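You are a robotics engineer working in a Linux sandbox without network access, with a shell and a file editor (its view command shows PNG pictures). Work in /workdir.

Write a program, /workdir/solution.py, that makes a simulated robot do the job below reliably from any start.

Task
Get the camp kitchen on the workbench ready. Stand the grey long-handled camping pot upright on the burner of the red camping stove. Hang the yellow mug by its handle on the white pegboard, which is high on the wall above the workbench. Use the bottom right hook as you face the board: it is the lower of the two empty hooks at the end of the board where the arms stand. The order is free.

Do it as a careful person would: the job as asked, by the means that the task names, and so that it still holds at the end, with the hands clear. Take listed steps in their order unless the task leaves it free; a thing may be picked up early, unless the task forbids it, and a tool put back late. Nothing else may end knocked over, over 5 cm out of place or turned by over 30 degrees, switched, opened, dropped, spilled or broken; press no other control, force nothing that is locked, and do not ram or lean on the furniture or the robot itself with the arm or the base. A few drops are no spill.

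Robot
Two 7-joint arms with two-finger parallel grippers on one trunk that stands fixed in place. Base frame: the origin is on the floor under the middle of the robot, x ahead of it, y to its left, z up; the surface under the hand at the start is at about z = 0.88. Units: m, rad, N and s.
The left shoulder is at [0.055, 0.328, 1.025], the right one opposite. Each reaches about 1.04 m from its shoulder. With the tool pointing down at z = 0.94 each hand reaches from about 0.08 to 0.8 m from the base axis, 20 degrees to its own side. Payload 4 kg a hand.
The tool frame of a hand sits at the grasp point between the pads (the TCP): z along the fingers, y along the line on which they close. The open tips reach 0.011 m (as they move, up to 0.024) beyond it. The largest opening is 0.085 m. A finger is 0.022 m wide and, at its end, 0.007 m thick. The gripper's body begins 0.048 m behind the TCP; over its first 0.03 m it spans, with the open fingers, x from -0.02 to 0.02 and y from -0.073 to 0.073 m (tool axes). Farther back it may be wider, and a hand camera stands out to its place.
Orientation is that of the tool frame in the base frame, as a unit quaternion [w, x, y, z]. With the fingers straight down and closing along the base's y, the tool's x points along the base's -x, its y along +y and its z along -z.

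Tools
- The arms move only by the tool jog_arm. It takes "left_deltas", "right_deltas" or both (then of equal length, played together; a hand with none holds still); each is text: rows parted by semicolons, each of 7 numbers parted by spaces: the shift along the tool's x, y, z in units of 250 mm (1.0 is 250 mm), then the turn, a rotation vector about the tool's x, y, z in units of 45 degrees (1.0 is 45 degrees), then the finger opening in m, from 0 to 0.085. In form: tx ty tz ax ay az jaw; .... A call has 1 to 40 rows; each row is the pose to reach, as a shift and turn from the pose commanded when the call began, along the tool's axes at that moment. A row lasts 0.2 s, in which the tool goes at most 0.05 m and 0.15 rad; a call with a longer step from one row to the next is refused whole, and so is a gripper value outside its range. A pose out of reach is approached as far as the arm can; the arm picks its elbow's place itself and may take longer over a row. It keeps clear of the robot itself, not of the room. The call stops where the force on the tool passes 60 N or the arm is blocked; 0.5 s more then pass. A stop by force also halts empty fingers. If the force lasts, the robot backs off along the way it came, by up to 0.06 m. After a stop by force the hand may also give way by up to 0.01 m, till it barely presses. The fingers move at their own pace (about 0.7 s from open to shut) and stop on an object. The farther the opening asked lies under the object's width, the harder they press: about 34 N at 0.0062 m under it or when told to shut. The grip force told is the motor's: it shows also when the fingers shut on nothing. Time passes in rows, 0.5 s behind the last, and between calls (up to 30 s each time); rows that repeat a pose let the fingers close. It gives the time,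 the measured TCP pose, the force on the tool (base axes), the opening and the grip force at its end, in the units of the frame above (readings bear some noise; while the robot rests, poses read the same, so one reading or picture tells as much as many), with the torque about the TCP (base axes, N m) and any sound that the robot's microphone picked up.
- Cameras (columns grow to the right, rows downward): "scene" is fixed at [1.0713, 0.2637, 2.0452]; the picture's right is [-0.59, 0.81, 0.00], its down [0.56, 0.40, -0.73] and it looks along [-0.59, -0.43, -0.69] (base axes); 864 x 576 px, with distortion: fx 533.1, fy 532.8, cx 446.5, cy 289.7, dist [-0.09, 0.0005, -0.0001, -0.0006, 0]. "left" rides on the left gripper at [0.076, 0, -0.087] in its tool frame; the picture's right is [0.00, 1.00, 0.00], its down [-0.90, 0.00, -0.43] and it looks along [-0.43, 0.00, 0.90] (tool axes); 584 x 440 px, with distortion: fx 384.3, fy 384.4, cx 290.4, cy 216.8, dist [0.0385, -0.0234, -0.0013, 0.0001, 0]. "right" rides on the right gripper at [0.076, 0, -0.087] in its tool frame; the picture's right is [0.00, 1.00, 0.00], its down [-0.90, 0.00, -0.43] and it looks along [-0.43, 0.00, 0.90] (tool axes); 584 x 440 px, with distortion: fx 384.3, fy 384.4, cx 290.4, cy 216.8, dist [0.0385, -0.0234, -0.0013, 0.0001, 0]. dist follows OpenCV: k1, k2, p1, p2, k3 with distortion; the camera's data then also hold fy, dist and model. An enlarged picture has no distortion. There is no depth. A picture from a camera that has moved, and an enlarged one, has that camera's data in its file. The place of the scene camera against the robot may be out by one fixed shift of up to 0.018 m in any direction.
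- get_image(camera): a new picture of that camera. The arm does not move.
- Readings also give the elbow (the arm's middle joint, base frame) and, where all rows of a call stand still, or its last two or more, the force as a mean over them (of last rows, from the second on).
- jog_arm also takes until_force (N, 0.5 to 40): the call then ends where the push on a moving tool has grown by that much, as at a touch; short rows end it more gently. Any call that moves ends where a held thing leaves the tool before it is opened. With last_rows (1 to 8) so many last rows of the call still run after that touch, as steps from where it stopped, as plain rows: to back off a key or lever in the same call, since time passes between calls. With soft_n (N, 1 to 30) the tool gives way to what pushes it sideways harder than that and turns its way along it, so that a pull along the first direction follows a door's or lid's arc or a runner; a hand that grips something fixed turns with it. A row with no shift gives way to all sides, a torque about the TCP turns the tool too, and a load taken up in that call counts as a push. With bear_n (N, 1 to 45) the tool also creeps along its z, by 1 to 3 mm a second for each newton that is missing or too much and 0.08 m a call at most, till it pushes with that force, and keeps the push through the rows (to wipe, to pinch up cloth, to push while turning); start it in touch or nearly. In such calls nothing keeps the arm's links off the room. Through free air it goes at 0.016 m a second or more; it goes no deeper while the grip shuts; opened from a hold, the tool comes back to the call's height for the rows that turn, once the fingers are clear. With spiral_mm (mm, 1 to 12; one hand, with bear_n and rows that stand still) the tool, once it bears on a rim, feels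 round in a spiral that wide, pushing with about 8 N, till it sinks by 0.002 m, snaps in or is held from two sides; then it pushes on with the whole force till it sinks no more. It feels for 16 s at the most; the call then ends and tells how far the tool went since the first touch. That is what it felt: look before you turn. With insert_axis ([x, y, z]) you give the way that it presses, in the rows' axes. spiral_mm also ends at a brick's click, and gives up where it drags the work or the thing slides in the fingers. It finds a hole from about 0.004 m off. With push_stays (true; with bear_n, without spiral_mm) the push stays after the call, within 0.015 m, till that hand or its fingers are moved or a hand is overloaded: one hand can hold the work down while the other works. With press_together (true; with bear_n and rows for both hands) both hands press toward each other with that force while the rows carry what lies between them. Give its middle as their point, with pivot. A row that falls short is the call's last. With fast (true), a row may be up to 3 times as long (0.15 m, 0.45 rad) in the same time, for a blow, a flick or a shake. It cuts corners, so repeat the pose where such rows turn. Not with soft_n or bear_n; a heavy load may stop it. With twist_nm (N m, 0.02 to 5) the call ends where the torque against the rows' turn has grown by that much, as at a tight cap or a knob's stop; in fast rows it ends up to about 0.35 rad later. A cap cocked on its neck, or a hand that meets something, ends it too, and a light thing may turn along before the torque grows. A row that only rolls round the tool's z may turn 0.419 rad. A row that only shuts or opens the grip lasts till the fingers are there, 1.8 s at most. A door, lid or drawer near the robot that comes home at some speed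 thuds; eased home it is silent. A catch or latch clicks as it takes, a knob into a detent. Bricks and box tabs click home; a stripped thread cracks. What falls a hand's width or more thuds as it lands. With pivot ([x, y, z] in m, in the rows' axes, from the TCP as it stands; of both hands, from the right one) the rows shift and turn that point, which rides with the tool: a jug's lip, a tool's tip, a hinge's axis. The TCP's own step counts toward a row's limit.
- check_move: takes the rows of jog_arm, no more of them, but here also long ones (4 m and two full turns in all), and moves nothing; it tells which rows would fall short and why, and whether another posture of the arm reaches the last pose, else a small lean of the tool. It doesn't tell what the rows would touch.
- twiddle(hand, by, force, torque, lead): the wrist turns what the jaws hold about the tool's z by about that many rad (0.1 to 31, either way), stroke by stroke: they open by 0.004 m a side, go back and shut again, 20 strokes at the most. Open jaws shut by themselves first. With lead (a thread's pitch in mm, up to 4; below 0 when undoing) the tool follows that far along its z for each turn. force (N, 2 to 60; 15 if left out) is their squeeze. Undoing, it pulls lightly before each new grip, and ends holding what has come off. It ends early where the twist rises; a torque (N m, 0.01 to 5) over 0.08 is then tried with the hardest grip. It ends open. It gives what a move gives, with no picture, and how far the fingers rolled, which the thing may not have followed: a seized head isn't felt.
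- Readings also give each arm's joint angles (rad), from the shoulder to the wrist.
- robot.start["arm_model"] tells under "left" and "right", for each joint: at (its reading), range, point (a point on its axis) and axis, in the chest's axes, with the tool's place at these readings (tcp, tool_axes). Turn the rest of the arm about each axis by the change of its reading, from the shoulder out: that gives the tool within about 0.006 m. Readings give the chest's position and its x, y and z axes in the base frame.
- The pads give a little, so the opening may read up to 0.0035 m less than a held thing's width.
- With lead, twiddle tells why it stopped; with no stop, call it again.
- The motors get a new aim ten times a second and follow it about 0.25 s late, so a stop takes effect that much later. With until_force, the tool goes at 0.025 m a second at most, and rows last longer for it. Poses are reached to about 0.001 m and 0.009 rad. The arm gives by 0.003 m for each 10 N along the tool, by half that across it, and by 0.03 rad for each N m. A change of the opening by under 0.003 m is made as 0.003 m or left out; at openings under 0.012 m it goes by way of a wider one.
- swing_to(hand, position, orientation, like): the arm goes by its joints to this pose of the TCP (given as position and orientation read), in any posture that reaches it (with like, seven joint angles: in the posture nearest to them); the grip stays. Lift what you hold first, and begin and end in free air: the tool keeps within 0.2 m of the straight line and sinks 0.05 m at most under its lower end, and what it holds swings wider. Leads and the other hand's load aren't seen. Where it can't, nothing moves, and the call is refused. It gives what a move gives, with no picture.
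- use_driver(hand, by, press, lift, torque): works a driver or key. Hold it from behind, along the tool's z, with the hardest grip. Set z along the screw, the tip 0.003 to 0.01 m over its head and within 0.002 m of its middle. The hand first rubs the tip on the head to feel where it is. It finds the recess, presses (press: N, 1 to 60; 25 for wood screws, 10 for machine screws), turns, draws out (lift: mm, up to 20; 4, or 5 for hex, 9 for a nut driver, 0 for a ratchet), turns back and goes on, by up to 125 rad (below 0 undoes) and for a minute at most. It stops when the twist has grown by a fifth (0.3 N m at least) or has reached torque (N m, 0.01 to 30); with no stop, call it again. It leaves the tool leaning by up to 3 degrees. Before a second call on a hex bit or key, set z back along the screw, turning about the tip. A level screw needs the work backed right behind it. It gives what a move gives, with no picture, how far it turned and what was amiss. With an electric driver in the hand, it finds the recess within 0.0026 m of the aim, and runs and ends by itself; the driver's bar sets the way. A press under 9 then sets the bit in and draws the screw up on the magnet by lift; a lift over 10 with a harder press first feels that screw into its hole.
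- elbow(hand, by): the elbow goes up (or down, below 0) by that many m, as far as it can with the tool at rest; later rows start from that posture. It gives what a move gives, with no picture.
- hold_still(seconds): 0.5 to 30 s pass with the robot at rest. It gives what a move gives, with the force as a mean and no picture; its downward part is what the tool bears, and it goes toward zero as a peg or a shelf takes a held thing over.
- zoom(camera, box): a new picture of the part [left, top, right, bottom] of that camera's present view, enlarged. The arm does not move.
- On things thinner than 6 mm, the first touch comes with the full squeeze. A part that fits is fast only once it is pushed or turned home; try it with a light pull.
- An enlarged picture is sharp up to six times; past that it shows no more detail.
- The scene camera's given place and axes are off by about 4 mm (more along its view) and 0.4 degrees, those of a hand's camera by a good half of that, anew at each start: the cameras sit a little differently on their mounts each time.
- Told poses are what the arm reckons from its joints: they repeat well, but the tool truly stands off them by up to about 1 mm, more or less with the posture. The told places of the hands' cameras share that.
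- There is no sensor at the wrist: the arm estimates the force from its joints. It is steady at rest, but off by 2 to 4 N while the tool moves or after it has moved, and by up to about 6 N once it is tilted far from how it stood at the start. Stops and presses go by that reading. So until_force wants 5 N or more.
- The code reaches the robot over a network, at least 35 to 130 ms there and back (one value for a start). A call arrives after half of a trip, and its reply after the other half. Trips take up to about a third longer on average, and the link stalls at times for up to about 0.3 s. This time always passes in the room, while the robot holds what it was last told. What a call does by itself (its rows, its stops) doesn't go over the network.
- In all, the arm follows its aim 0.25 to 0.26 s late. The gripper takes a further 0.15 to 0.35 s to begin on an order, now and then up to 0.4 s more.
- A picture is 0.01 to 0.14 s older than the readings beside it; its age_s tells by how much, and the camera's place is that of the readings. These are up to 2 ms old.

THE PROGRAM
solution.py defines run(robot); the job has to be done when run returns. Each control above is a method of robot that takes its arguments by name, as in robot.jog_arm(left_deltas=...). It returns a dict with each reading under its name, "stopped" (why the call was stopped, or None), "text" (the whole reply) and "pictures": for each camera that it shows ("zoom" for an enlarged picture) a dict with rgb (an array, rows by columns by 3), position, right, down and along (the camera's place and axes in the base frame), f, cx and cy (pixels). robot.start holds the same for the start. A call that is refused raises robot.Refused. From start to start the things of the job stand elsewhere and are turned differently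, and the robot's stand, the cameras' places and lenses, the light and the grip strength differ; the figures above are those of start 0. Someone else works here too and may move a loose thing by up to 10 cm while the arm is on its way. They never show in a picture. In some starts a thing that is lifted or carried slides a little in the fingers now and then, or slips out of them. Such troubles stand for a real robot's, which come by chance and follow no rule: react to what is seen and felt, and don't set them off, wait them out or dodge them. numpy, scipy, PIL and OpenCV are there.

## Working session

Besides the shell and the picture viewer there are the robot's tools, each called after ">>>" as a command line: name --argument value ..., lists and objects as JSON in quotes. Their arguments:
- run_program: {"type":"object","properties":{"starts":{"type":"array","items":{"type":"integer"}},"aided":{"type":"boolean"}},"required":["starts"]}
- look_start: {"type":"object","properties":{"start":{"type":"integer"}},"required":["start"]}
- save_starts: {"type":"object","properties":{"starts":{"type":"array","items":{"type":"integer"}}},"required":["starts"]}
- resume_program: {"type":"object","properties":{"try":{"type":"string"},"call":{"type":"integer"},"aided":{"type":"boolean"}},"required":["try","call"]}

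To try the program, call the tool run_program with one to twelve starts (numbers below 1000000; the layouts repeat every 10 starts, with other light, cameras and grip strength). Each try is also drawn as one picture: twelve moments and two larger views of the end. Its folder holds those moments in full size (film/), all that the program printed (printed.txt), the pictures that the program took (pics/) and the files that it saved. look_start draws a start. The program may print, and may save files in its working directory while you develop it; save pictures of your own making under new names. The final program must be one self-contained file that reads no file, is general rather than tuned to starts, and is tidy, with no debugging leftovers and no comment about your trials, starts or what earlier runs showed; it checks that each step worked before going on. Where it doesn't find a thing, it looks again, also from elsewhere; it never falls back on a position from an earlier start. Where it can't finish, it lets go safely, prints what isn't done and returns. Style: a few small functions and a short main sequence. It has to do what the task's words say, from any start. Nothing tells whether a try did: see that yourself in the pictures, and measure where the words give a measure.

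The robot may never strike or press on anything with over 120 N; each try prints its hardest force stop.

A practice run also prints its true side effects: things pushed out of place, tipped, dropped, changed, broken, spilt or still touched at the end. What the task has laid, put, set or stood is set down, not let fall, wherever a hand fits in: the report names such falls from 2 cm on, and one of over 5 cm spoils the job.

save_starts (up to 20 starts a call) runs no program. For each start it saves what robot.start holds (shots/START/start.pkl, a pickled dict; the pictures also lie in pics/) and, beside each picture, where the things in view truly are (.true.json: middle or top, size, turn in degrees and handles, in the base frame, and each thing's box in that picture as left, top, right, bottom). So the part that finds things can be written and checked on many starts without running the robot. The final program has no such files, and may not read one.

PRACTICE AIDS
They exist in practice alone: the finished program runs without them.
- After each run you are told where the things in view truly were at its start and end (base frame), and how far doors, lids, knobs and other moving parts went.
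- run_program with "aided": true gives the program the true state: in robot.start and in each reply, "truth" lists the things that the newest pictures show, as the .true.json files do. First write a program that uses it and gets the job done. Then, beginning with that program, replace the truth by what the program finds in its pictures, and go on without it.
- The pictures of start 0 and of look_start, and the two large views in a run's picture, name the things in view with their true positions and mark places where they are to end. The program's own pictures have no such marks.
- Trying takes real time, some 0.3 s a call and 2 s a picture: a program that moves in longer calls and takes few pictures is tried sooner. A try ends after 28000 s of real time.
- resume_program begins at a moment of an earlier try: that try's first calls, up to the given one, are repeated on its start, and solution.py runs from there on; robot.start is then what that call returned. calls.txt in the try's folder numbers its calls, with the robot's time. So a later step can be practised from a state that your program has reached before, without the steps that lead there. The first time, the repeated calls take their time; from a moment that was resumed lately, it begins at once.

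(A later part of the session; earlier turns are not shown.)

View /tmp/b.png

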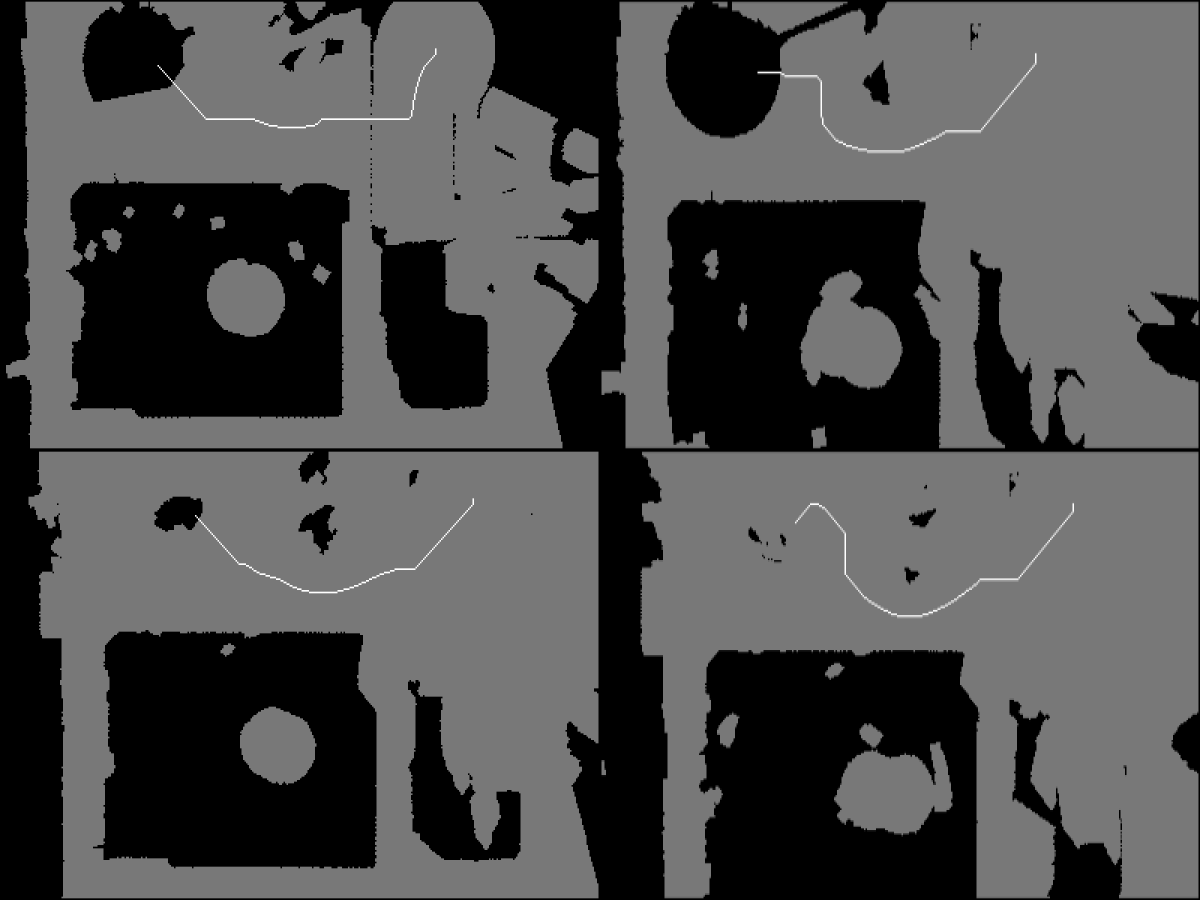

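```bash
cd /workdir/dev; wc -l geo.py vis.py arm.py job.py dbg.py; cat geo.py vis.py
```

```text
   72 geo.py
  214 vis.py
  175 arm.py
  350 job.py
   62 dbg.py
  873 total
"""Stands the camping pot on the stove's burner and hangs the mug on the pegboard, with the right arm.

Things are found by fitting their outlines to pictures of the hand camera. Poses are 4 x 4 matrices; those
of the pot and the mug have their origin in the middle of the bottom and their x axis towards the handle.
"""
from collections import defaultdict
from contextlib import suppress

import cv2
import numpy as np
from numpy.linalg import inv, norm
from scipy.ndimage import distance_transform_edt, gaussian_filter1d
from scipy.optimize import minimize
from scipy.sparse import diags
from scipy.sparse.csgraph import dijkstra
from scipy.spatial.transform import Rotation

X, Y, Z = np.eye(3)
BENCH = 0.88


# ---------------------------------------------------------------- geometry

def frame(z, x):
    """The rotation with this z axis whose x axis lies nearest to x."""
    z = z / norm(z)
    y = np.cross(z, x)
    y = y / norm(y)
    return np.column_stack([np.cross(y, z), y, z])


def pose(position=(0, 0, 0), rotation=np.eye(3)):
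    T = np.eye(4)
    T[:3, :3], T[:3, 3] = rotation, position
    return T


def turn(axis, degrees):
    return pose(rotation=Rotation.from_rotvec(np.radians(degrees) * axis).as_matrix())


def placed(T, points):
    return np.asarray(points) @ T[:3, :3].T + T[:3, 3]


def heading(T):
    return np.degrees(np.arctan2(T[1, 0], T[0, 0]))


def tilt(T):
    return np.degrees(np.arccos(np.clip(T[2, 2], -1, 1)))


def apart(A, B):
    """Distance in m and angle in degrees between two poses."""
    return norm(A[:3, 3] - B[:3, 3]), np.degrees(Rotation.from_matrix(A[:3, :3].T @ B[:3, :3]).magnitude())


def grid(xs, ys, zs):
    return np.stack(np.meshgrid(xs, ys, zs), -1).reshape(-1, 3)


def ring(radius, height, count=40):
    a = np.arange(count) * 2 * np.pi / count
    return np.column_stack([radius * np.cos(a), radius * np.sin(a), np.full(count, height)])


def tube(path, radius):
    """Convex pieces of a round bar that follows a path."""
    path = np.array(path, float)
    return [np.vstack([placed(pose(end, frame(b - a, X + 2 * Y + Z)), ring(radius, 0, 10)) for end in (a, b)])
            for a, b in zip(path, path[1:])]


# ---------------------------------------------------------------- what things look like

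def yellow(r, g, b):
    return (g - b - 0.7 * abs(r - g - 0.2) - 0.4) / 0.35


def warm(r, g, b):
    return (r - b - np.percentile(r - b, 20) - 0.08) / 0.1


def grey(r, g, b):
    return (0.62 - abs(r - b - 0.05) - np.maximum(r - 2 * g + b, 0)) / 0.5


def not_red(r, g, b):
    return (0.45 + abs(g - b) - (r - g)) / 0.4


def thin_and_dark(r, g, b):
    return cv2.morphologyEx(g, cv2.MORPH_BLACKHAT, np.ones((25, 25))) / 0.16 - 0.1


def wood(r, g, b):
    return np.float32((abs(r - g - 0.2) < 0.22) & (g - b > 0.1))


def wood_or_blue(r, g, b):
    return np.maximum(wood(r, g, b), (b - g > 0.2) & (g - r > 0.05))


def dark(r, g, b):
    return (5.1 - r) / 1.0


class Thing:
    """A shape made of convex pieces, with the colour test that sets it off from its surroundings."""

    def __init__(self, cue, pieces, inside=None, outside=None, opening=None, heights=(BENCH,), falls=()):
        self.cue, self.opening = cue, opening
        self.inside, self.outside = inside, outside  # sample points for a quick search
        self.heights, self.falls = heights, list(falls)  # where its origin may be, and how it may lie
        self.points = np.vstack(pieces)
        self.cuts = np.cumsum([len(piece) for piece in pieces])[:-1]
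        self.middle = pieces[0].mean(0)


MUG_HANDLE = np.array([(40, 0, 77.5), (57, 0, 77.5), (67, 0, 73.5), (71.3, 0, 64),
                       (71.3, 0, 40), (68, 0, 30.5), (60, 0, 25), (40, 0, 20)]) / 1000
MUG = Thing(yellow, [np.vstack([ring(0.036, 0), ring(0.0403, 0.008), ring(0.0412, 0.095)])] + tube(MUG_HANDLE, 0.0053),
            inside=np.vstack([ring(0.037, z, 12) for z in (0.02, 0.055, 0.09)]), outside=ring(0.1, 0.05, 12),
            opening=ring(0.037, 0.095),
            falls=[pose(0.095 * Z) @ turn(X, 180)]
            + [pose(0.041 * Z) @ turn(Z, a) @ turn(Y, 90) @ pose(-0.048 * Z) for a in range(0, 360, 45)])
MUG_BY_WALL = Thing(warm, [np.vstack([ring(0.0375, 0), ring(0.04, 0.008), ring(0.04, 0.095)])] + tube(MUG_HANDLE, 0.0053),
                    opening=MUG.opening)
POT = Thing(grey, [ring(0.0698, 0.08)] + tube([(0.07, 0, 0.07), (0.18, 0, 0.079)], 0.0065),
            inside=np.vstack([ring(0.06, 0.08, 24), ring(0.03, 0.08, 8)]), outside=ring(0.083, 0.08, 24),
            heights=(BENCH, BENCH + 0.05, BENCH + 0.1),
            falls=[turn(Z, a) @ pose(0.03 * Z) @ turn(Y, 35) for a in range(0, 360, 90)])
POT_BULK = Thing(grey, [np.vstack([ring(0.075, 0), ring(0.075, 0.083)])] + tube([(0.07, 0, 0.07), (0.18, 0, 0.079)], 0.01))
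BURNER = Thing(not_red, [ring(0.035, -0.019)]
               + [placed(turn(Z, a), grid([0.041, 0.0995], [-0.002, 0.002], [-0.027, -0.002])) for a in range(0, 360, 60)],
               inside=ring(0.02, -0.019, 8), outside=np.vstack([ring(0.06, -0.027, 13), ring(0.1, -0.027, 13)]),
               heights=(BENCH + 0.103,))
PRONG = np.array([(0, 0, 0), (0, -0.009, -0.0176), (0, -0.089, -0.021)])
WIRE = np.array([a + (b - a) * s for a, b in zip(PRONG, PRONG[1:]) for s in (0.1, 0.3, 0.5, 0.7, 0.9)])
HOOK = Thing(thin_and_dark, tube(PRONG + 0.011 * X, 0.0024) + tube(PRONG - 0.011 * X, 0.0024),
             inside=np.vstack([WIRE + x * X for x in (-0.011, 0.011)]),
             outside=np.vstack([WIRE[1::2] + x * X for x in (-0.02, 0, 0.02)]))


def fingers(opening, margin=0.0):
    """The two fingers in the tool frame, fattened by a margin."""
    half, tip = opening / 2, 0.0227 - 0.013 * (opening / 0.085) ** 2 + margin
    pad = grid([-0.0096 - margin, 0.0096 + margin], [half - margin, half + 0.0077 + margin], [tip - 0.037, tip])
    back = grid([-0.0098 - margin, 0.0098 + margin], [half + 0.004, half + 0.0118 + margin], [tip - 0.04, tip - 0.009])
    link = grid([-0.014, 0.014], [half, half + 0.04], [tip - 0.07, tip - 0.037])
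    return Thing(dark, [piece * (1, side, 1) for side in (1, -1) for piece in (pad, back, link)[:3 if margin else 2]])


# ---------------------------------------------------------------- finding things in pictures

class View:
    """An undistorted picture, placed in the frame that `frame_change` takes the base frame to."""

    def __init__(self, picture, frame_change=pose()):
        f = picture["f"]
        self.K = np.array([[f, 0, picture["cx"]], [0, picture.get("fy", f), picture["cy"]], [0, 0, 1]])
        self.eye = placed(frame_change, picture["position"])
        self.axes = frame_change[:3, :3] @ np.column_stack([picture[axis] for axis in ("right", "down", "along")])
        dist = np.array(picture.get("dist", np.zeros(5)))
        maps = cv2.initUndistortRectifyMap(self.K, dist, None, self.K, picture["rgb"].shape[1::-1], cv2.CV_32FC1)
        rgb = cv2.remap(np.float32(picture["rgb"]), *maps, cv2.INTER_LINEAR, borderMode=cv2.BORDER_REPLICATE)
        self.logs = cv2.split(np.log(cv2.GaussianBlur(rgb, (0, 0), 0.6) + 0.1 * rgb.mean()))
        self.clear = cv2.remap(np.ones(rgb.shape[:2], np.float32), *maps, cv2.INTER_NEAREST)

    def project(self, points):
        q = (points - self.eye) @ (self.axes @ self.K.T)
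        return q[..., :2] / np.maximum(q[..., 2:], 0.01)

    def pixels_per_metre(self, point):
        return self.K[0, 0] / norm(point - self.eye)

    def sample(self, image, points):
        """The image's values where the points show; 0 outside of it."""
        u, v = np.rint(self.project(points)).astype(int).T
        rows, columns = image.shape
        return image[v % rows, u % columns] * ((u >= 0) & (u < columns) & (v >= 0) & (v < rows))

    def evidence(self, cue):
        return np.clip(cue(*self.logs), 0, 1) * self.clear

    def contrast(self, image, sigma):
        around, weight = (cv2.GaussianBlur(a, (0, 0), sigma) for a in (image * self.clear, self.clear))
        return (image - around / (weight + 1e-6)) * self.clear

    def paint(self, thing, T):
        """The pixels that would pass the thing's colour test if it had the pose T."""
        mask = np.zeros(self.clear.shape, np.uint8)
        for piece in np.split(np.int32(16 * self.project(placed(T, thing.points))), thing.cuts):
            cv2.fillConvexPoly(mask, cv2.convexHull(piece), 1, shift=4)
        if thing.opening is not None and (self.eye - T[:3, 3]) @ T[:3, 2] > thing.opening[0, 2]:
            cv2.fillConvexPoly(mask, np.int32(16 * self.project(placed(T, thing.opening))), 0, shift=4)
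        return mask

    def without(self, thing, T):
        """Leaves out of account what a known thing covers."""
        self.clear *= 1 - self.paint(thing, T)
        return self


class Match:
    """How well a thing's outline agrees with some views, for edges about `width` m wide."""

    def __init__(self, thing, views, near, width):
        self.thing, self.views = thing, views
        self.scales = [view.pixels_per_metre(near) for view in views]
        self.sigmas = [max(width * scale, 2.5) for scale in self.scales]
        self.edges = [view.contrast(view.evidence(thing.cue), sigma) for view, sigma in zip(views, self.sigmas)]

    def score(self, T):
        masks = [view.paint(self.thing, T) for view in self.views]
        return sum(cv2.mean(edge, mask)[0] * cv2.countNonZero(mask) / (scale * sigma)
                   for edge, mask, scale, sigma in zip(self.edges, masks, self.scales, self.sigmas))

    def quality(self, T):
        """1 for a sharp, perfect match of the outline, about 0 for none."""
        ideal = sum(abs(view.contrast(np.float32(view.paint(self.thing, T)), sigma)).sum() / (scale * sigma)
                    for view, scale, sigma in zip(self.views, self.scales, self.sigmas))
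        return 2 * self.score(T) / (ideal + 0.02)

    def spin(self, T):
        """The best turn of the thing about its own axis."""
        return max((T @ turn(Z, degrees) for degrees in range(0, 360, 4)), key=self.score)

    def climb(self, T, free, step):
        """The best pose near T; `free` picks from the shifts along x, y, z and the turns about them."""
        middle = placed(T, self.thing.middle)

        def nudged(values):
            move = np.zeros(6)
            move[free] = values
            return pose(middle + move[:3], Rotation.from_rotvec(move[3:] / 0.1).as_matrix()) @ pose(-middle) @ T

        start = np.zeros(len(free))
        options = dict(initial_simplex=np.vstack([start, step * np.eye(len(free))]), xatol=abs(step) / 20, fatol=1)
        return nudged(minimize(lambda values: -self.score(nudged(values)), start, method="Nelder-Mead", options=options).x)


SLID, SLID_AND_TURNED, SHIFTED, UPRIGHT, ANYHOW = [0, 1], [0, 1, 5], [0, 1, 2], [0, 1, 2, 5], [0, 1, 2, 3, 4, 5]


def likely_places(thing, views, places, count):
    """The few places, well apart, where the thing's colour stands out most."""
    score = np.zeros(len(places))
    for view in views:
        image = cv2.GaussianBlur(view.evidence(thing.cue), (0, 0), 1)
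        inside, outside, seen = (sum(view.sample(layer, places + point) for point in points) for layer, points in
                                 ((image, thing.inside), (image, thing.outside), (view.clear, thing.outside)))
        score += inside / len(thing.inside) - (outside + 1) / (seen + 1)
    for _ in range(count):
        best = places[score.argmax()]
        score[norm(places - best, axis=1) < 0.04] = -np.inf
        yield best


def refine(thing, views, T, free, widths=(0.008, 0.003)):
    """A close fit from a fair guess, and its quality."""
    for width in widths:
        match = Match(thing, views, T[:3, 3], width)
        for step in (width, -width, width / 2):
            T = match.climb(T, free, step)
    return T, match.quality(T)


def search(thing, views, stances, free):
    """The best fit of a thing anywhere over the bench, starting from these stances, and its quality."""
    places = grid(np.arange(0.15, 1.05, 0.008), np.arange(-0.7, 0.3, 0.008), thing.heights)
    fits = []
    for place in likely_places(thing, views, places, 2):
        rough, close = (Match(thing, views, place, width) for width in (0.015, 0.006))
        poses = [rough.climb(rough.spin(pose(place) @ stance), SLID_AND_TURNED, 0.015) for stance in stances]
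        poses = [close.climb(close.spin(close.climb(T, free, 0.008)), free, 0.006) for T in poses]
        fits.append(refine(thing, views, close.spin(max(poses, key=close.score)), free, (0.003,)))
    return max(fits, key=lambda fit: fit[1])


def recognise(thing, views):
    """A thing's pose and the fit's quality; it counts as standing unless a fallen pose fits clearly better."""
    standing = search(thing, views, [pose()], UPRIGHT)
    fallen = search(thing, views, [pose()] + thing.falls, ANYHOW) if thing.falls else standing
    return fallen if tilt(fallen[0]) > 8 and fallen[1] > 1.1 * standing[1] else standing
```

```bash
cd /workdir/dev; cat arm.py
```

```text
# ---------------------------------------------------------------- the right arm

OPEN, PINCH = 0.085, 0.04
HELD_WIDTHS = {OPEN: (0.07, 0.083), PINCH: (0.001, 0.014)}
GOOD_FIT = 0.3
GLARE = np.log(250)
CLUTTER_TOP = BENCH + 0.135
HOVER = BENCH + 0.24
SHOULDER = np.array([0.055, -0.328, 1.025])
UPPER_ARM, FOREARM, HAND = 0.421, 0.314, 0.309
JOINT_LIMITS = np.array([2.99, 2.14, 2.99, 2.47, 2.99, 1.98, 2.99])
HAND_POINTS = {jaw: np.vstack([grid([-0.012, 0.012], [-jaw / 2 - 0.014, jaw / 2 + 0.014], [0.012]),
                               grid([-0.022, 0.022], [-jaw / 4 - 0.055, jaw / 4 + 0.055], [-0.035, -0.07]),
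                               ring(0.05, -0.11, 8), ring(0.05, -0.17, 8), ring(0.055, -0.24, 8),
                               grid([0.098], [-0.025, 0.025], [-0.08]), grid([0.095], [-0.05, 0.05], [-0.135])])
               for jaw in (OPEN, PINCH)}


class Setback(Exception):
    """A step went wrong in a way that a new look and a new try may mend."""


class Hopeless(Exception):
    """A step cannot be done."""


def hand(azimuth, lean, roll=180):
    """The tool pointing down, leant towards an azimuth; the camera is on top, or below with roll 0."""
    return turn(Z, azimuth) @ turn(Y, 180 - lean) @ turn(Z, roll)


def aimed(attitude, point, distance):
    """The tool pose from which the hand camera sees a point in the middle of its picture."""
    return pose(point) @ attitude @ pose(-np.array([0.076, 0, -0.087]) - distance * np.array([-0.43, 0, 0.9]))


def backed(T, distance):
    return T @ pose(-distance * Z)


def raised(T, height):
    return pose(height * Z) @ T


def hovering(T):
    """The pose lifted clear of the things on the bench, and drawn in a little if the arm's reach asks for that."""
    T = raised(T, max(HOVER - T[2, 3], 0))
    wrist = backed(T, HAND)[:3, 3] - SHOULDER
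    excess = np.clip(1.15 * (norm(wrist) - 0.715), 0, 0.08)
    return pose(-excess * wrist * (1, 1, 0) / norm(wrist[:2])) @ T


def blend(A, B, share):
    """The pose that share of the straight way from A to B."""
    twist = Rotation.from_matrix(A[:3, :3].T @ B[:3, :3]).as_rotvec()
    return pose(A[:3, 3] + share * (B - A)[:3, 3], A[:3, :3] @ Rotation.from_rotvec(share * twist).as_matrix())


def between(A, B, step, degrees):
    """Poses on the straight way from A to B, at most a step in m and so many degrees apart."""
    count = int(max(np.divide(apart(A, B), (step, degrees)))) + 1
    return [blend(A, B, (index + 1) / count) for index in range(count)]


def posture(T):
    """Joint angles for a tool pose with the elbow up and away from the wall, or None if it is out of reach."""
    wrist = backed(T, HAND)[:3, 3] - SHOULDER
    cosine = (wrist @ wrist - UPPER_ARM ** 2 - FOREARM ** 2) / (2 * UPPER_ARM * FOREARM)
    if abs(cosine) > 0.96:
        return None
    bend = np.degrees(np.arccos(cosine))
    rise = np.degrees(np.arctan2(FOREARM * np.sqrt(1 - cosine ** 2), UPPER_ARM + FOREARM * cosine))
    for swivel in (50, 40, 60, 30, 70):
        upper = pose(rotation=frame(wrist, -Z)) @ turn(Z, -swivel) @ turn(Y, -rise)
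        a, b, c = euler(turn(Z, 180) @ upper @ turn(Z, 180))
        d, e, f = euler(inv(upper @ turn(Y, bend)) @ T @ turn(Z, 180))
        angles = np.array([a, -b, -c, np.radians(bend), -d, e, -f])
        if np.all(abs(angles) < JOINT_LIMITS):
            return angles
    return None


def euler(T):
    """A rotation as turns about z, y and z."""
    return np.arctan2(T[1, 2], T[0, 2]), np.radians(tilt(T)), np.arctan2(T[2, 1], -T[2, 0])


class Arm:
    """Moves the right arm, watches what it holds and remembers what its camera saw."""

    def __init__(self, robot):
        self.robot = robot
        self.jaw, self.opening, self.taken_at = OPEN, OPEN, None
        self.camera_shift = np.zeros(3)
        self.surveys, self.failed_grips, self.places = [], [], defaultdict(list)
        self.note(robot.start)

    def note(self, reply):
        """Takes in a reply's readings, and tells whether the move was cut short."""
        w, x, y, z = reply["right_orientation"]
        self.tool = pose(reply["right_position"], Rotation.from_quat([x, y, z, w]).as_matrix())
        self.width, self.joints = reply["right_width"], reply["right_joint angles"]
        stopped = reply.get("stopped") or ""
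        if self.taken_at is not None and (self.width < 0.8 * HELD_WIDTHS[self.opening][0] or "left the tool" in stopped):
            self.taken_at = None
            raise Setback("it slipped out of the fingers")
        return bool(stopped)

    def glide(self, *waypoints, step=0.03, degrees=7, **options):
        """Goes straight through the waypoints, and tells whether it was stopped on the way."""
        path = [T for A, B in zip((self.tool,) + waypoints, waypoints) for T in between(A, B, step, degrees)]
        for first in range(0, len(path), 40):
            moves = [inv(self.tool) @ T for T in path[first:first + 40]]
            rows = [[*move[:3, 3] / 0.25, *Rotation.from_matrix(move[:3, :3]).as_rotvec() / (np.pi / 4), self.jaw] for move in moves]
            text = ";".join(" ".join("%.5f" % value for value in row) for row in rows)
            if self.note(self.robot.jog_arm(right_deltas=text, **options)):
                return True
        return False

    def swing(self, goal):
        """Goes through free air in short swings, each of which sets the elbow anew."""
        for T in between(self.tool, goal, 0.25, np.inf):
            x, y, z, w = Rotation.from_matrix(T[:3, :3]).as_quat()
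            like = self.joints if posture(T) is None else posture(T).tolist()
            try:
                reply = self.robot.swing_to(hand="right", position=T[:3, 3].tolist(), orientation=[w, x, y, z], like=like)
                stopped = self.note(reply)
            except self.robot.Refused:
                half_roll = turn(Z, np.degrees(self.joints[6] - like[6]) / 2)
                stopped = self.glide(self.tool @ half_roll, T)
            if stopped:
                break
        if np.any(np.greater(apart(self.tool, goal), (0.015, 5))):
            raise Setback("the arm did not get there")

    def open(self, opening):
        self.jaw, self.opening, self.taken_at = opening, opening, None
        self.glide(self.tool)

    def shut(self):
        self.jaw = 0.0
        self.glide(self.tool)
        narrowest, widest = HELD_WIDTHS[self.opening]
        if not narrowest < self.width < widest:
            raise Setback("the fingers did not close on it")
        self.taken_at = self.tool

    def picture(self, box=None):
        if box is None:
            return self.robot.get_image(camera="right")["pictures"]["right"]
        return self.robot.zoom(camera="right", box=box)["pictures"]["zoom"]

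    def view(self, picture, frame_change=pose()):
        """A picture from where the hand is, with the camera's place corrected and the fingers left out."""
        view = View(picture, frame_change @ pose(self.tool[:3, :3] @ self.camera_shift))
        return view.without(fingers(self.width, 0.004), frame_change @ self.tool)

    def look(self):
        return self.view(self.picture())

    def survey(self, view):
        """Notes where a view shows wood (1), something else (-1) or nothing to go by (0)."""
        bare = cv2.morphologyEx(view.evidence(wood), cv2.MORPH_OPEN, np.ones((15, 15)))
        self.surveys.append((view, np.where(view.logs[1] > GLARE, bare, 2 * bare - view.clear)))

    def crowding(self, T, opening):
        """How much of the hand, at this pose, lies over places that were never seen bare but seen taken."""
        points = placed(T, HAND_POINTS[opening])
        if points[:, 2].min() < BENCH + 0.004:
            return np.inf
        ground = points * (1, 1, 0) + BENCH * Z
        seen = np.array([view.sample(signs, spots) for view, signs in self.surveys for spots in (points, ground)])
        return ((seen.max(0) < 1) & (seen.min(0) < 0)) @ np.where(points[:, 2] < CLUTTER_TOP, 1, 0.1)
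```

```bash
cd /workdir/dev; cat job.py; cat dbg.py; cat build.sh
```

```text
# ---------------------------------------------------------------- looking

WALL_SIDE = -0.44
REST = pose((0.45, -0.25, 1.15)) @ hand(0, 0)
BENCH_POINTS = [np.array([x, y, BENCH]) for x, y in ((0.42, -0.2), (0.55, -0.42), (0.72, -0.15), (0.55, 0), (0.3, -0.35))]
FACING_WALL = pose(rotation=frame(-X, Z)) @ hand(-50, 60, 0)
BELOW_WALL = pose((0.54, -0.3, 1.38)) @ turn(X, 20) @ FACING_WALL
WALL_VIEWS = [BELOW_WALL] + [pose(position) @ turn(Z, -10) @ turn(X, 25) @ FACING_WALL
                             for position in ((0.58, -0.38, 1.47), (0.54, -0.34, 1.54), (0.62, -0.3, 1.48))]


def viewpoints(point):
    """Reachable poses for a look at a point on the bench that keep off the wall; the steepest come first."""
    leans = range(int(np.interp(point[0], (0.45, 0.75), (15, 45))), 70, 10)
    poses = [hovering(aimed(hand(azimuth, lean), point, 0.33)) for lean in leans for azimuth in (-35, -80, 10)]
    return [T for T in poses if posture(T) is not None and placed(T, HAND_POINTS[OPEN])[:, 1].min() > WALL_SIDE]


def hunches(arm, thing):
    """Points worth a look: where the thing last was, where the scene camera sees it, then the whole bench."""
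    for T in arm.places[thing][-1:]:
        yield placed(T, thing.middle)
    scene = View(arm.robot.get_image(camera="scene")["pictures"]["scene"])
    yield placed(search(thing, [scene], [pose()], SLID_AND_TURNED)[0], thing.middle)
    yield from BENCH_POINTS


def locate(arm, thing):
    """The pose of a thing on the bench, from two pictures taken from different sides."""
    for point in hunches(arm, thing):
        arm.swing(next(iter(viewpoints(point)), REST))
        views = [arm.look()]
        T, quality = recognise(thing, views)
        if quality > GOOD_FIT / 2:
            arm.swing(next((other for other in viewpoints(placed(T, thing.middle)) if apart(other, arm.tool)[1] > 28), REST))
            views.append(arm.look())
            T, quality = recognise(thing, views)
            if quality > GOOD_FIT:
                for view in views:
                    arm.survey(view.without(thing, T))
                arm.places[thing].append(T)
                return T
    raise Hopeless("it was not to be seen on the bench")


def calibrate(arm, pictures):
    """Finds how far the hand camera is off its told place, from where the open fingertips show."""
    views = [View(picture, inv(tool)) for picture, tool in pictures]
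    for view in views:
        view.clear[int(0.85 * len(view.clear)):] = 0
    T, quality = refine(fingers(arm.width), views, pose(), SHIFTED, (0.002, 0.001))
    if quality > GOOD_FIT and norm(T[:3, 3]) < 0.01:
        arm.camera_shift = -T[:3, 3]


def measure_hook(arm, guess):
    """The hook's pose from two close, enlarged pictures, and the fit's quality."""
    middle = placed(guess, (0, -0.037, -0.017))
    plain, enlarged = [], []
    for lean in (42, 8):
        arm.swing(aimed(turn(X, lean) @ FACING_WALL, middle, 0.24))
        picture = arm.picture()
        u, v = View(picture).project(middle).astype(int).tolist()
        plain.append((picture, arm.tool))
        enlarged.append((arm.picture([u - 120, v - 90, u + 120, v + 90]), arm.tool))
    arm.swing(BELOW_WALL)
    calibrate(arm, plain)
    views = [View(picture, pose(tool[:3, :3] @ arm.camera_shift)) for picture, tool in enlarged]
    return refine(HOOK, views, guess, UPRIGHT)


def find_hook(arm):
    """The two-pronged hook at the near end of the pegboard; its origin lies between the prongs' tips."""
    places = grid(np.arange(0.45, 0.85, 0.004), np.arange(-0.72, -0.42, 0.005), np.arange(1.35, 1.7, 0.004))
    arm.swing(REST)
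    arm.swing(pose((0.52, -0.25, 1.2)) @ hand(-60, 50, 0))
    views = []
    for T in WALL_VIEWS:
        arm.swing(T)
        views.append(arm.look())
        if len(views) > 1:
            fits = [refine(HOOK, views, pose(place), SHIFTED, (0.003,)) for place in likely_places(HOOK, views, places, 3)]
            hook, quality = max(fits, key=lambda fit: fit[1])
            if quality > GOOD_FIT:
                hook, quality = measure_hook(arm, hook)
                if quality > 1.4 * GOOD_FIT:
                    return hook
    raise Hopeless("it was not to be seen")


def grip_now(arm, thing, grip, free):
    """The tool's pose in the held thing's frame as the camera shows it, since things slide in the fingers."""
    T, quality = refine(thing, [arm.view(arm.picture(), inv(arm.tool))], inv(grip), free)
    return inv(T) if quality > GOOD_FIT else grip


# ---------------------------------------------------------------- taking and putting

CLEARANCE = 0.035


def opening_for(grip):
    """A grip is the tool's pose in the thing's frame: round the body if on its axis, else a pinch on the wall."""
    return PINCH if norm(grip[:2, 3]) > 0.02 else OPEN


def effort(arm, T, grip):
    """How awkward a grip on a thing at T is; infinite if it cannot be reached from above, clear of the wall."""
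    tool = T @ grip
    before = backed(tool, 0.06)
    crowding = arm.crowding(tool, opening_for(grip)) + arm.crowding(before, opening_for(grip)) / 2
    if crowding == np.inf or any(posture(step) is None for step in (tool, before, hovering(before), hovering(tool))):
        return np.inf
    if backed(tool, HAND)[1, 3] < min(T[1, 3] + 0.015, WALL_SIDE + 0.06):
        return np.inf
    from_wall_side = max(tool[1, 2], 0)
    failures = sum(np.all(np.less(apart(tool, other), (0.015, 12))) for other in arm.failed_grips)
    return crowding + (180 - tilt(tool)) / 20 + 20 * from_wall_side + 5 * failures


def plan(arm, T, grips, goals):
    """The easiest grip and goal for moving a thing that is at T; both are offered with costs of their own."""
    grips = [(cost + effort(arm, T, grip), grip) for cost, grip in grips]
    pairs = sorted(((a + b, grip, goal) for a, grip in grips for b, goal in goals), key=lambda pair: pair[0])
    least, best = np.inf, None
    for cost, grip, goal in pairs:
        if cost >= least:
            break
        cost += effort(arm, goal, grip) / 2
        roll = abs(posture(goal @ grip) - posture(T @ grip))[6] if cost < np.inf else np.inf
        if roll < 2.4 and cost + roll / 2 < least:
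            least, best = cost + roll / 2, (grip, goal)
    if best is None:
        raise Hopeless("it is out of reach")
    return best


def take(arm, thing, T, grip):
    """Closes in on a thing, looking again at each stage, grips it and lifts it a little."""
    arm.failed_grips.append(T @ grip)
    arm.open(opening_for(grip))
    arm.swing(hovering(backed(T @ grip, 0.06)))
    for distance in (0.06, 0.035, 0):
        stopped = arm.glide(backed(T @ grip, distance), step=0.01, until_force=7)
        seen, quality = refine(thing, [arm.look()], T, SLID)
        if quality < GOOD_FIT or apart(seen, T)[0] > 0.01:
            raise Setback("it is not where it was")
        if stopped:
            raise Setback("something is in the hand's way")
        across = arm.tool[:3, 1]
        T = pose(across * (across @ (seen - T)[:3, 3])) @ T
    arm.shut()
    arm.failed_grips.pop()
    arm.glide(raised(arm.tool, 0.015), step=0.005)


def set_down(arm, goal):
    """Lowers the held thing onto a tool pose, and tells whether something then bears it."""
    arm.glide(raised(goal, CLEARANCE))
    for _ in range(5):
        height = arm.tool[2, 3]
        if not arm.glide(raised(goal, -0.02), step=0.003, until_force=5):
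            break
        if arm.tool[2, 3] < goal[2, 3] + 0.004 or arm.tool[2, 3] > height - 0.002:
            return True
    return False


def let_go(arm):
    """Opens the fingers, draws them back and goes clear of the bench and the wall."""
    arm.open(arm.opening)
    clear = backed(arm.tool, 0.06)
    arm.glide(clear, step=0.01)
    if clear[2, 3] > BELOW_WALL[2, 3]:
        arm.swing(BELOW_WALL)
    else:
        arm.glide(hovering(clear))
    arm.open(OPEN)


def put(arm, thing, grip, goal):
    if not set_down(arm, goal @ grip):
        raise Setback("nothing bore it where it was to stand")
    arm.places[thing].append(goal)
    let_go(arm)


def back_off(arm):
    """After a setback, puts back what the hand still holds and lets go."""
    with suppress(Setback):
        if arm.taken_at is not None:
            arm.glide(hovering(arm.tool))
            arm.swing(hovering(arm.taken_at))
    with suppress(Setback):
        if arm.taken_at is not None:
            set_down(arm, arm.taken_at)
    with suppress(Setback):
        let_go(arm)


# ---------------------------------------------------------------- the pot

POT_GRIPS = [(abs(around) / 25 + (around < 0), turn(Z, around) @ pose((0.0685, 0, 0.057)) @ hand(way, lean))
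             for around in (36, -36, 72, -72, 120, -120) for way in (-90, 90) for lean in (0, 15, 30)]


def follow_burner(arm, pot):
    """The burner's pose, at or near where it was, from a picture in which the pot may hide its middle."""
    burner = arm.places[BURNER][-1]
    views = [arm.look().without(POT_BULK, pot)]
    shifts = np.arange(-0.12, 0.12, 0.006)
    guesses = [pose(shift) @ burner for shift in grid(shifts, shifts, [0])]
    for guess in (burner, max(guesses, key=Match(BURNER, views, burner[:3, 3], 0.008).score)):
        seen, quality = refine(BURNER, views, guess, SLID)
        if quality > GOOD_FIT / 2:
            return seen
    return locate(arm, BURNER)


def stand_pot(arm):
    """Tells whether the pot stands on the burner, and puts it there if not, with its handle turned from the aisle."""
    pot = locate(arm, POT)
    burner = follow_burner(arm, pot) if arm.places[BURNER] and pot[2, 3] > BENCH + 0.05 else locate(arm, BURNER)
    if tilt(pot) < 5 and apart(pot, burner)[0] < 0.015:
        return True
    goals = [((170 - degrees) / 30, pose(burner[:3, 3]) @ turn(Z, degrees)) for degrees in range(-10, 171, 20)]
    grip, goal = plan(arm, pot, POT_GRIPS, goals)
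    take(arm, POT, pot, grip)
    handle_drawn_back = pose(-0.025 * pot[:3, 0] * (1, 1, 0)) @ arm.tool
    over = raised(goal, CLEARANCE) @ grip
    turned = pose(handle_drawn_back[:3, 3] * (1, 1, 0) + max(over[2, 3], arm.tool[2, 3]) * Z, over[:3, :3])
    arm.glide(handle_drawn_back, turned, over, step=0.025)
    put(arm, POT, grip, goal)
    return False


# ---------------------------------------------------------------- the mug

HANDLE_BAR = np.array([0.0713, 0, 0.05])
HANG_GRIP = pose(0.075 * Z) @ hand(-50, 60, 0)
MUG_GRIPS = [(0, pose(np.interp(lean, (65, 115), (0.075, 0.025)) * Z) @ hand(around, lean, roll))
             for around in range(-50, 51, 10) for lean in (20, 30, 35, 40, 45, 50, 60, 75, 90, 105, 120, 135) for roll in (0, 180)]
MUG_GRIPS += [(8, turn(Z, around) @ pose((0.038, 0, 0.09)) @ backed(hand(way, lean), 0.002))
              for around in range(45, 316, 15) for way in (-90, 90) for lean in (15, 30)]
THREADING = [(0.02, 0.026, 30), (-0.003, 0.017, 30), (-0.022, -0.001, 30), (-0.032, -0.001, 0)]


def mug_goals(arm, mug, room):
    """Poses in the free room for the mug, the cheaper the nearer they bring it to being taken for hanging."""
    stands = [(offset * 20 + abs(degrees + 30) / 10, pose(room + offset * X) @ turn(Z, degrees))
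              for offset in (0.02, 0.04, 0.06) for degrees in range(-210, 150, 15)]
    goals = [(cost + min(effort(arm, T, HANG_GRIP), 15), T) for cost, T in stands]
    if tilt(mug) > 45:
        lying = pose(0.041 * Z, frame(mug[:3, 2] * (1, 1, 0) + 1e-6 * X, mug[:3, 0])) @ pose(-0.048 * Z)
        goals += [(45, pose(room + 0.03 * X) @ turn(Z, degrees) @ lying) for degrees in range(0, 360, 30)]
    return goals


def move_mug(arm, mug, room):
    """Takes the mug over the things on the bench and sets it down, turned for the hanging grip."""
    grip, goal = plan(arm, mug, MUG_GRIPS, mug_goals(arm, mug, room))
    take(arm, MUG, mug, grip)
    here, there = hovering(arm.tool), hovering(goal @ grip)
    arm.glide(here, blend(here, there, 0.75), step=0.04)
    arm.swing(there)
    put(arm, MUG, grip, goal)


def at_hook(hook, out, up, lean):
    """The mug's pose with its handle's bar so far out from and above the prongs' tips."""
    return hook @ pose((0, out, up)) @ turn(X, lean) @ pose(rotation=frame(-X, Z)) @ pose(-HANDLE_BAR)


def thread_mug(arm, hook):
    """Slips the held mug's handle over the prongs, and tells whether they then bear it."""
    arm.swing(at_hook(hook, 0.05, 0.03, 30) @ HANG_GRIP)
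    grip = grip_now(arm, MUG_BY_WALL, HANG_GRIP, [0, 2, 4])
    way = [at_hook(hook, 0.05, 0.03, 30) @ grip]
    arm.glide(way[0])
    for station in THREADING:
        if arm.glide(at_hook(hook, *station) @ grip, step=0.005, degrees=3.5, until_force=6):
            break
        way.append(arm.tool)
    else:
        if arm.glide(raised(arm.tool, -0.02), step=0.001, until_force=5):
            return True
    arm.glide(*way[::-1], step=0.005, degrees=3.5)
    return False


def hangs(arm, hook):
    """Whether the camera shows the mug with its handle over the prongs."""
    mug, quality = refine(MUG_BY_WALL, [arm.look()], at_hook(hook, -0.032, -0.012, 0), ANYHOW)
    return quality > GOOD_FIT and norm(placed(inv(hook) @ mug, MUG.middle) - (0, -0.04, -0.083)) < 0.035


def hang_mug(arm, hook, room):
    """Hangs the mug and tells so, or first moves it to the free room if it cannot be taken for that as it is."""
    mug = locate(arm, MUG)
    room = (mug if room is None else room)[:3, 3] * (1, 1, 0) + BENCH * Z
    if effort(arm, mug, HANG_GRIP) > 9 or norm(mug[:3, 3] - room) > 0.15:
        move_mug(arm, mug, room)
        return False
    take(arm, MUG, mug, HANG_GRIP)
    arm.glide(hovering(arm.tool), step=0.04)
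    arm.swing(pose((0.55, -0.33, 1.4)) @ turn(X, 30) @ FACING_WALL)
    if not any(thread_mug(arm, hook) for _ in range(3)):
        arm.swing(BELOW_WALL)
        raise Setback("its handle did not go over the hook")
    arm.open(OPEN)
    arm.glide(backed(arm.tool, 0.03), step=0.005)
    arm.glide(backed(arm.tool, 0.08), step=0.02)
    if not hangs(arm, hook):
        raise Setback("it did not stay on the hook")
    arm.swing(BELOW_WALL)
    return True


# ---------------------------------------------------------------- the job

def persist(arm, what, step, *arguments):
    """Repeats a step, each time from a new look, until it has a result; None if it cannot be done."""
    reason = "too many tries went wrong"
    for _ in range(10):
        try:
            result = step(arm, *arguments)
            if result is not False:
                return result
        except (Setback, arm.robot.Refused) as setback:
            print(f"Setback, {what}: {setback}")
            back_off(arm)
        except Hopeless as hopeless:
            reason = hopeless
            break
    print(f"NOT DONE, {what}: {reason}")
    return None


def run(robot):
    arm = Arm(robot)
    hook = persist(arm, "finding the hook", find_hook)
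    pot_stands = persist(arm, "standing the pot on the burner", stand_pot)
    if hook is None:
        print("NOT DONE, hanging the mug: the hook was not found")
    else:
        persist(arm, "hanging the mug", hang_mug, hook, arm.places[POT][0] if pot_stands else None)
    if pot_stands:
        persist(arm, "checking the pot", stand_pot)


# ================= practice wrapper (not part of the final program)
import pickle, sys, traceback, builtins
_run = run
_log = open("log.txt", "w")
_now = {"n": 0, "reply": None, "calls": 0}
def _say(*a):
    builtins.print(*a, file=_log, flush=True)
def _p(T):
    return "(%.4f %.4f %.4f y%.0f t%.0f)" % (*T[:3, 3], heading(T), tilt(T))
def _fmt(v):
    if isinstance(v, np.ndarray) and v.shape == (4, 4): return _p(v)
    if isinstance(v, tuple): return " ".join(map(_fmt, v))
    if isinstance(v, (float, np.floating)): return "%.2f" % v
    return str(v)
def _truth(r):
    return " ".join("%s%s y%s t%s" % (t["name"][-3:], t["centre"], t["yaw"], t["tilt"]) for t in r.get("truth") or [] if t["name"] in ("mug", "camping pot"))
class _Robot:
    def __init__(s, robot):
        s._r, s.start, s.Refused = robot, robot.start, robot.Refused
    def __getattr__(s, name):
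        def call(**kw):
            who = [f.name for f in traceback.extract_stack()[:-1] if f.name not in ("call", "wrapped", "<genexpr>", "picture")][-2:]
            try:
                r = getattr(s._r, name)(**kw)
            except s.Refused as e:
                _say("   REFUSED", name, who, e); raise
            _now["calls"] += 1
            if "right_orientation" in r:
                _now["reply"] = r
            q = _now["reply"] or s.start
            w, x, y, z = q["right_orientation"]
            tool = pose(q["right_position"], Rotation.from_quat([x, y, z, w]).as_matrix())
            if name in ("get_image", "zoom"):
                _now["n"] += 1
                pic = dict(r["pictures"]["zoom" if name == "zoom" else kw["camera"]])
                pic.update(truth=r.get("truth"), tool=(tool[:3, 3], tool[:3, :3]), width=q["right_width"])
                pickle.dump(pic, open("%02d_%s.pkl" % (_now["n"], "_".join(who)), "wb"))
                _say("   #%d pic %02d" % (_now["calls"], _now["n"]), *who, _truth(r))
            else:
                _say("   #%d t%.0f" % (_now["calls"], r["time_s"]), *who, _p(tool), "w", r["right_width"], "q", np.round(r["right_joint angles"], 1).tolist(), "e%.2f" % r["right_elbow"][1], "F", r["right_contact_force"], _truth(r), ("STOP " + r["stopped"][:90]) if r["stopped"] else "")
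            return r
        return call
def _trace(name):
    f = globals()[name]
    def wrapped(*a, **k):
        out = f(*a, **k)
        who = traceback.extract_stack()[-2].name
        if not (name == "refine" and who in ("search", "<listcomp>")):
            _say(name, "in", who, "->", _fmt(out))
        return out
    globals()[name] = wrapped
for _n in ("refine", "recognise", "plan", "hangs", "thread_mug"):
    _trace(_n)
def print(*a):
    _say("PRINT", *a); builtins.print(*a)
def run(robot):
    try:
        _run(_Robot(robot))
    except Exception:
        _say(traceback.format_exc()); builtins.print(traceback.format_exc()[-300:])
#!/bin/sh
cd /workdir/dev; cat geo.py vis.py arm.py job.py > core.py
if [ "$1" = final ]; then cp core.py ../solution.py; else cat core.py dbg.py > ../solution.py; fi
python3 -m py_compile ../solution.py; wc -l core.py
```

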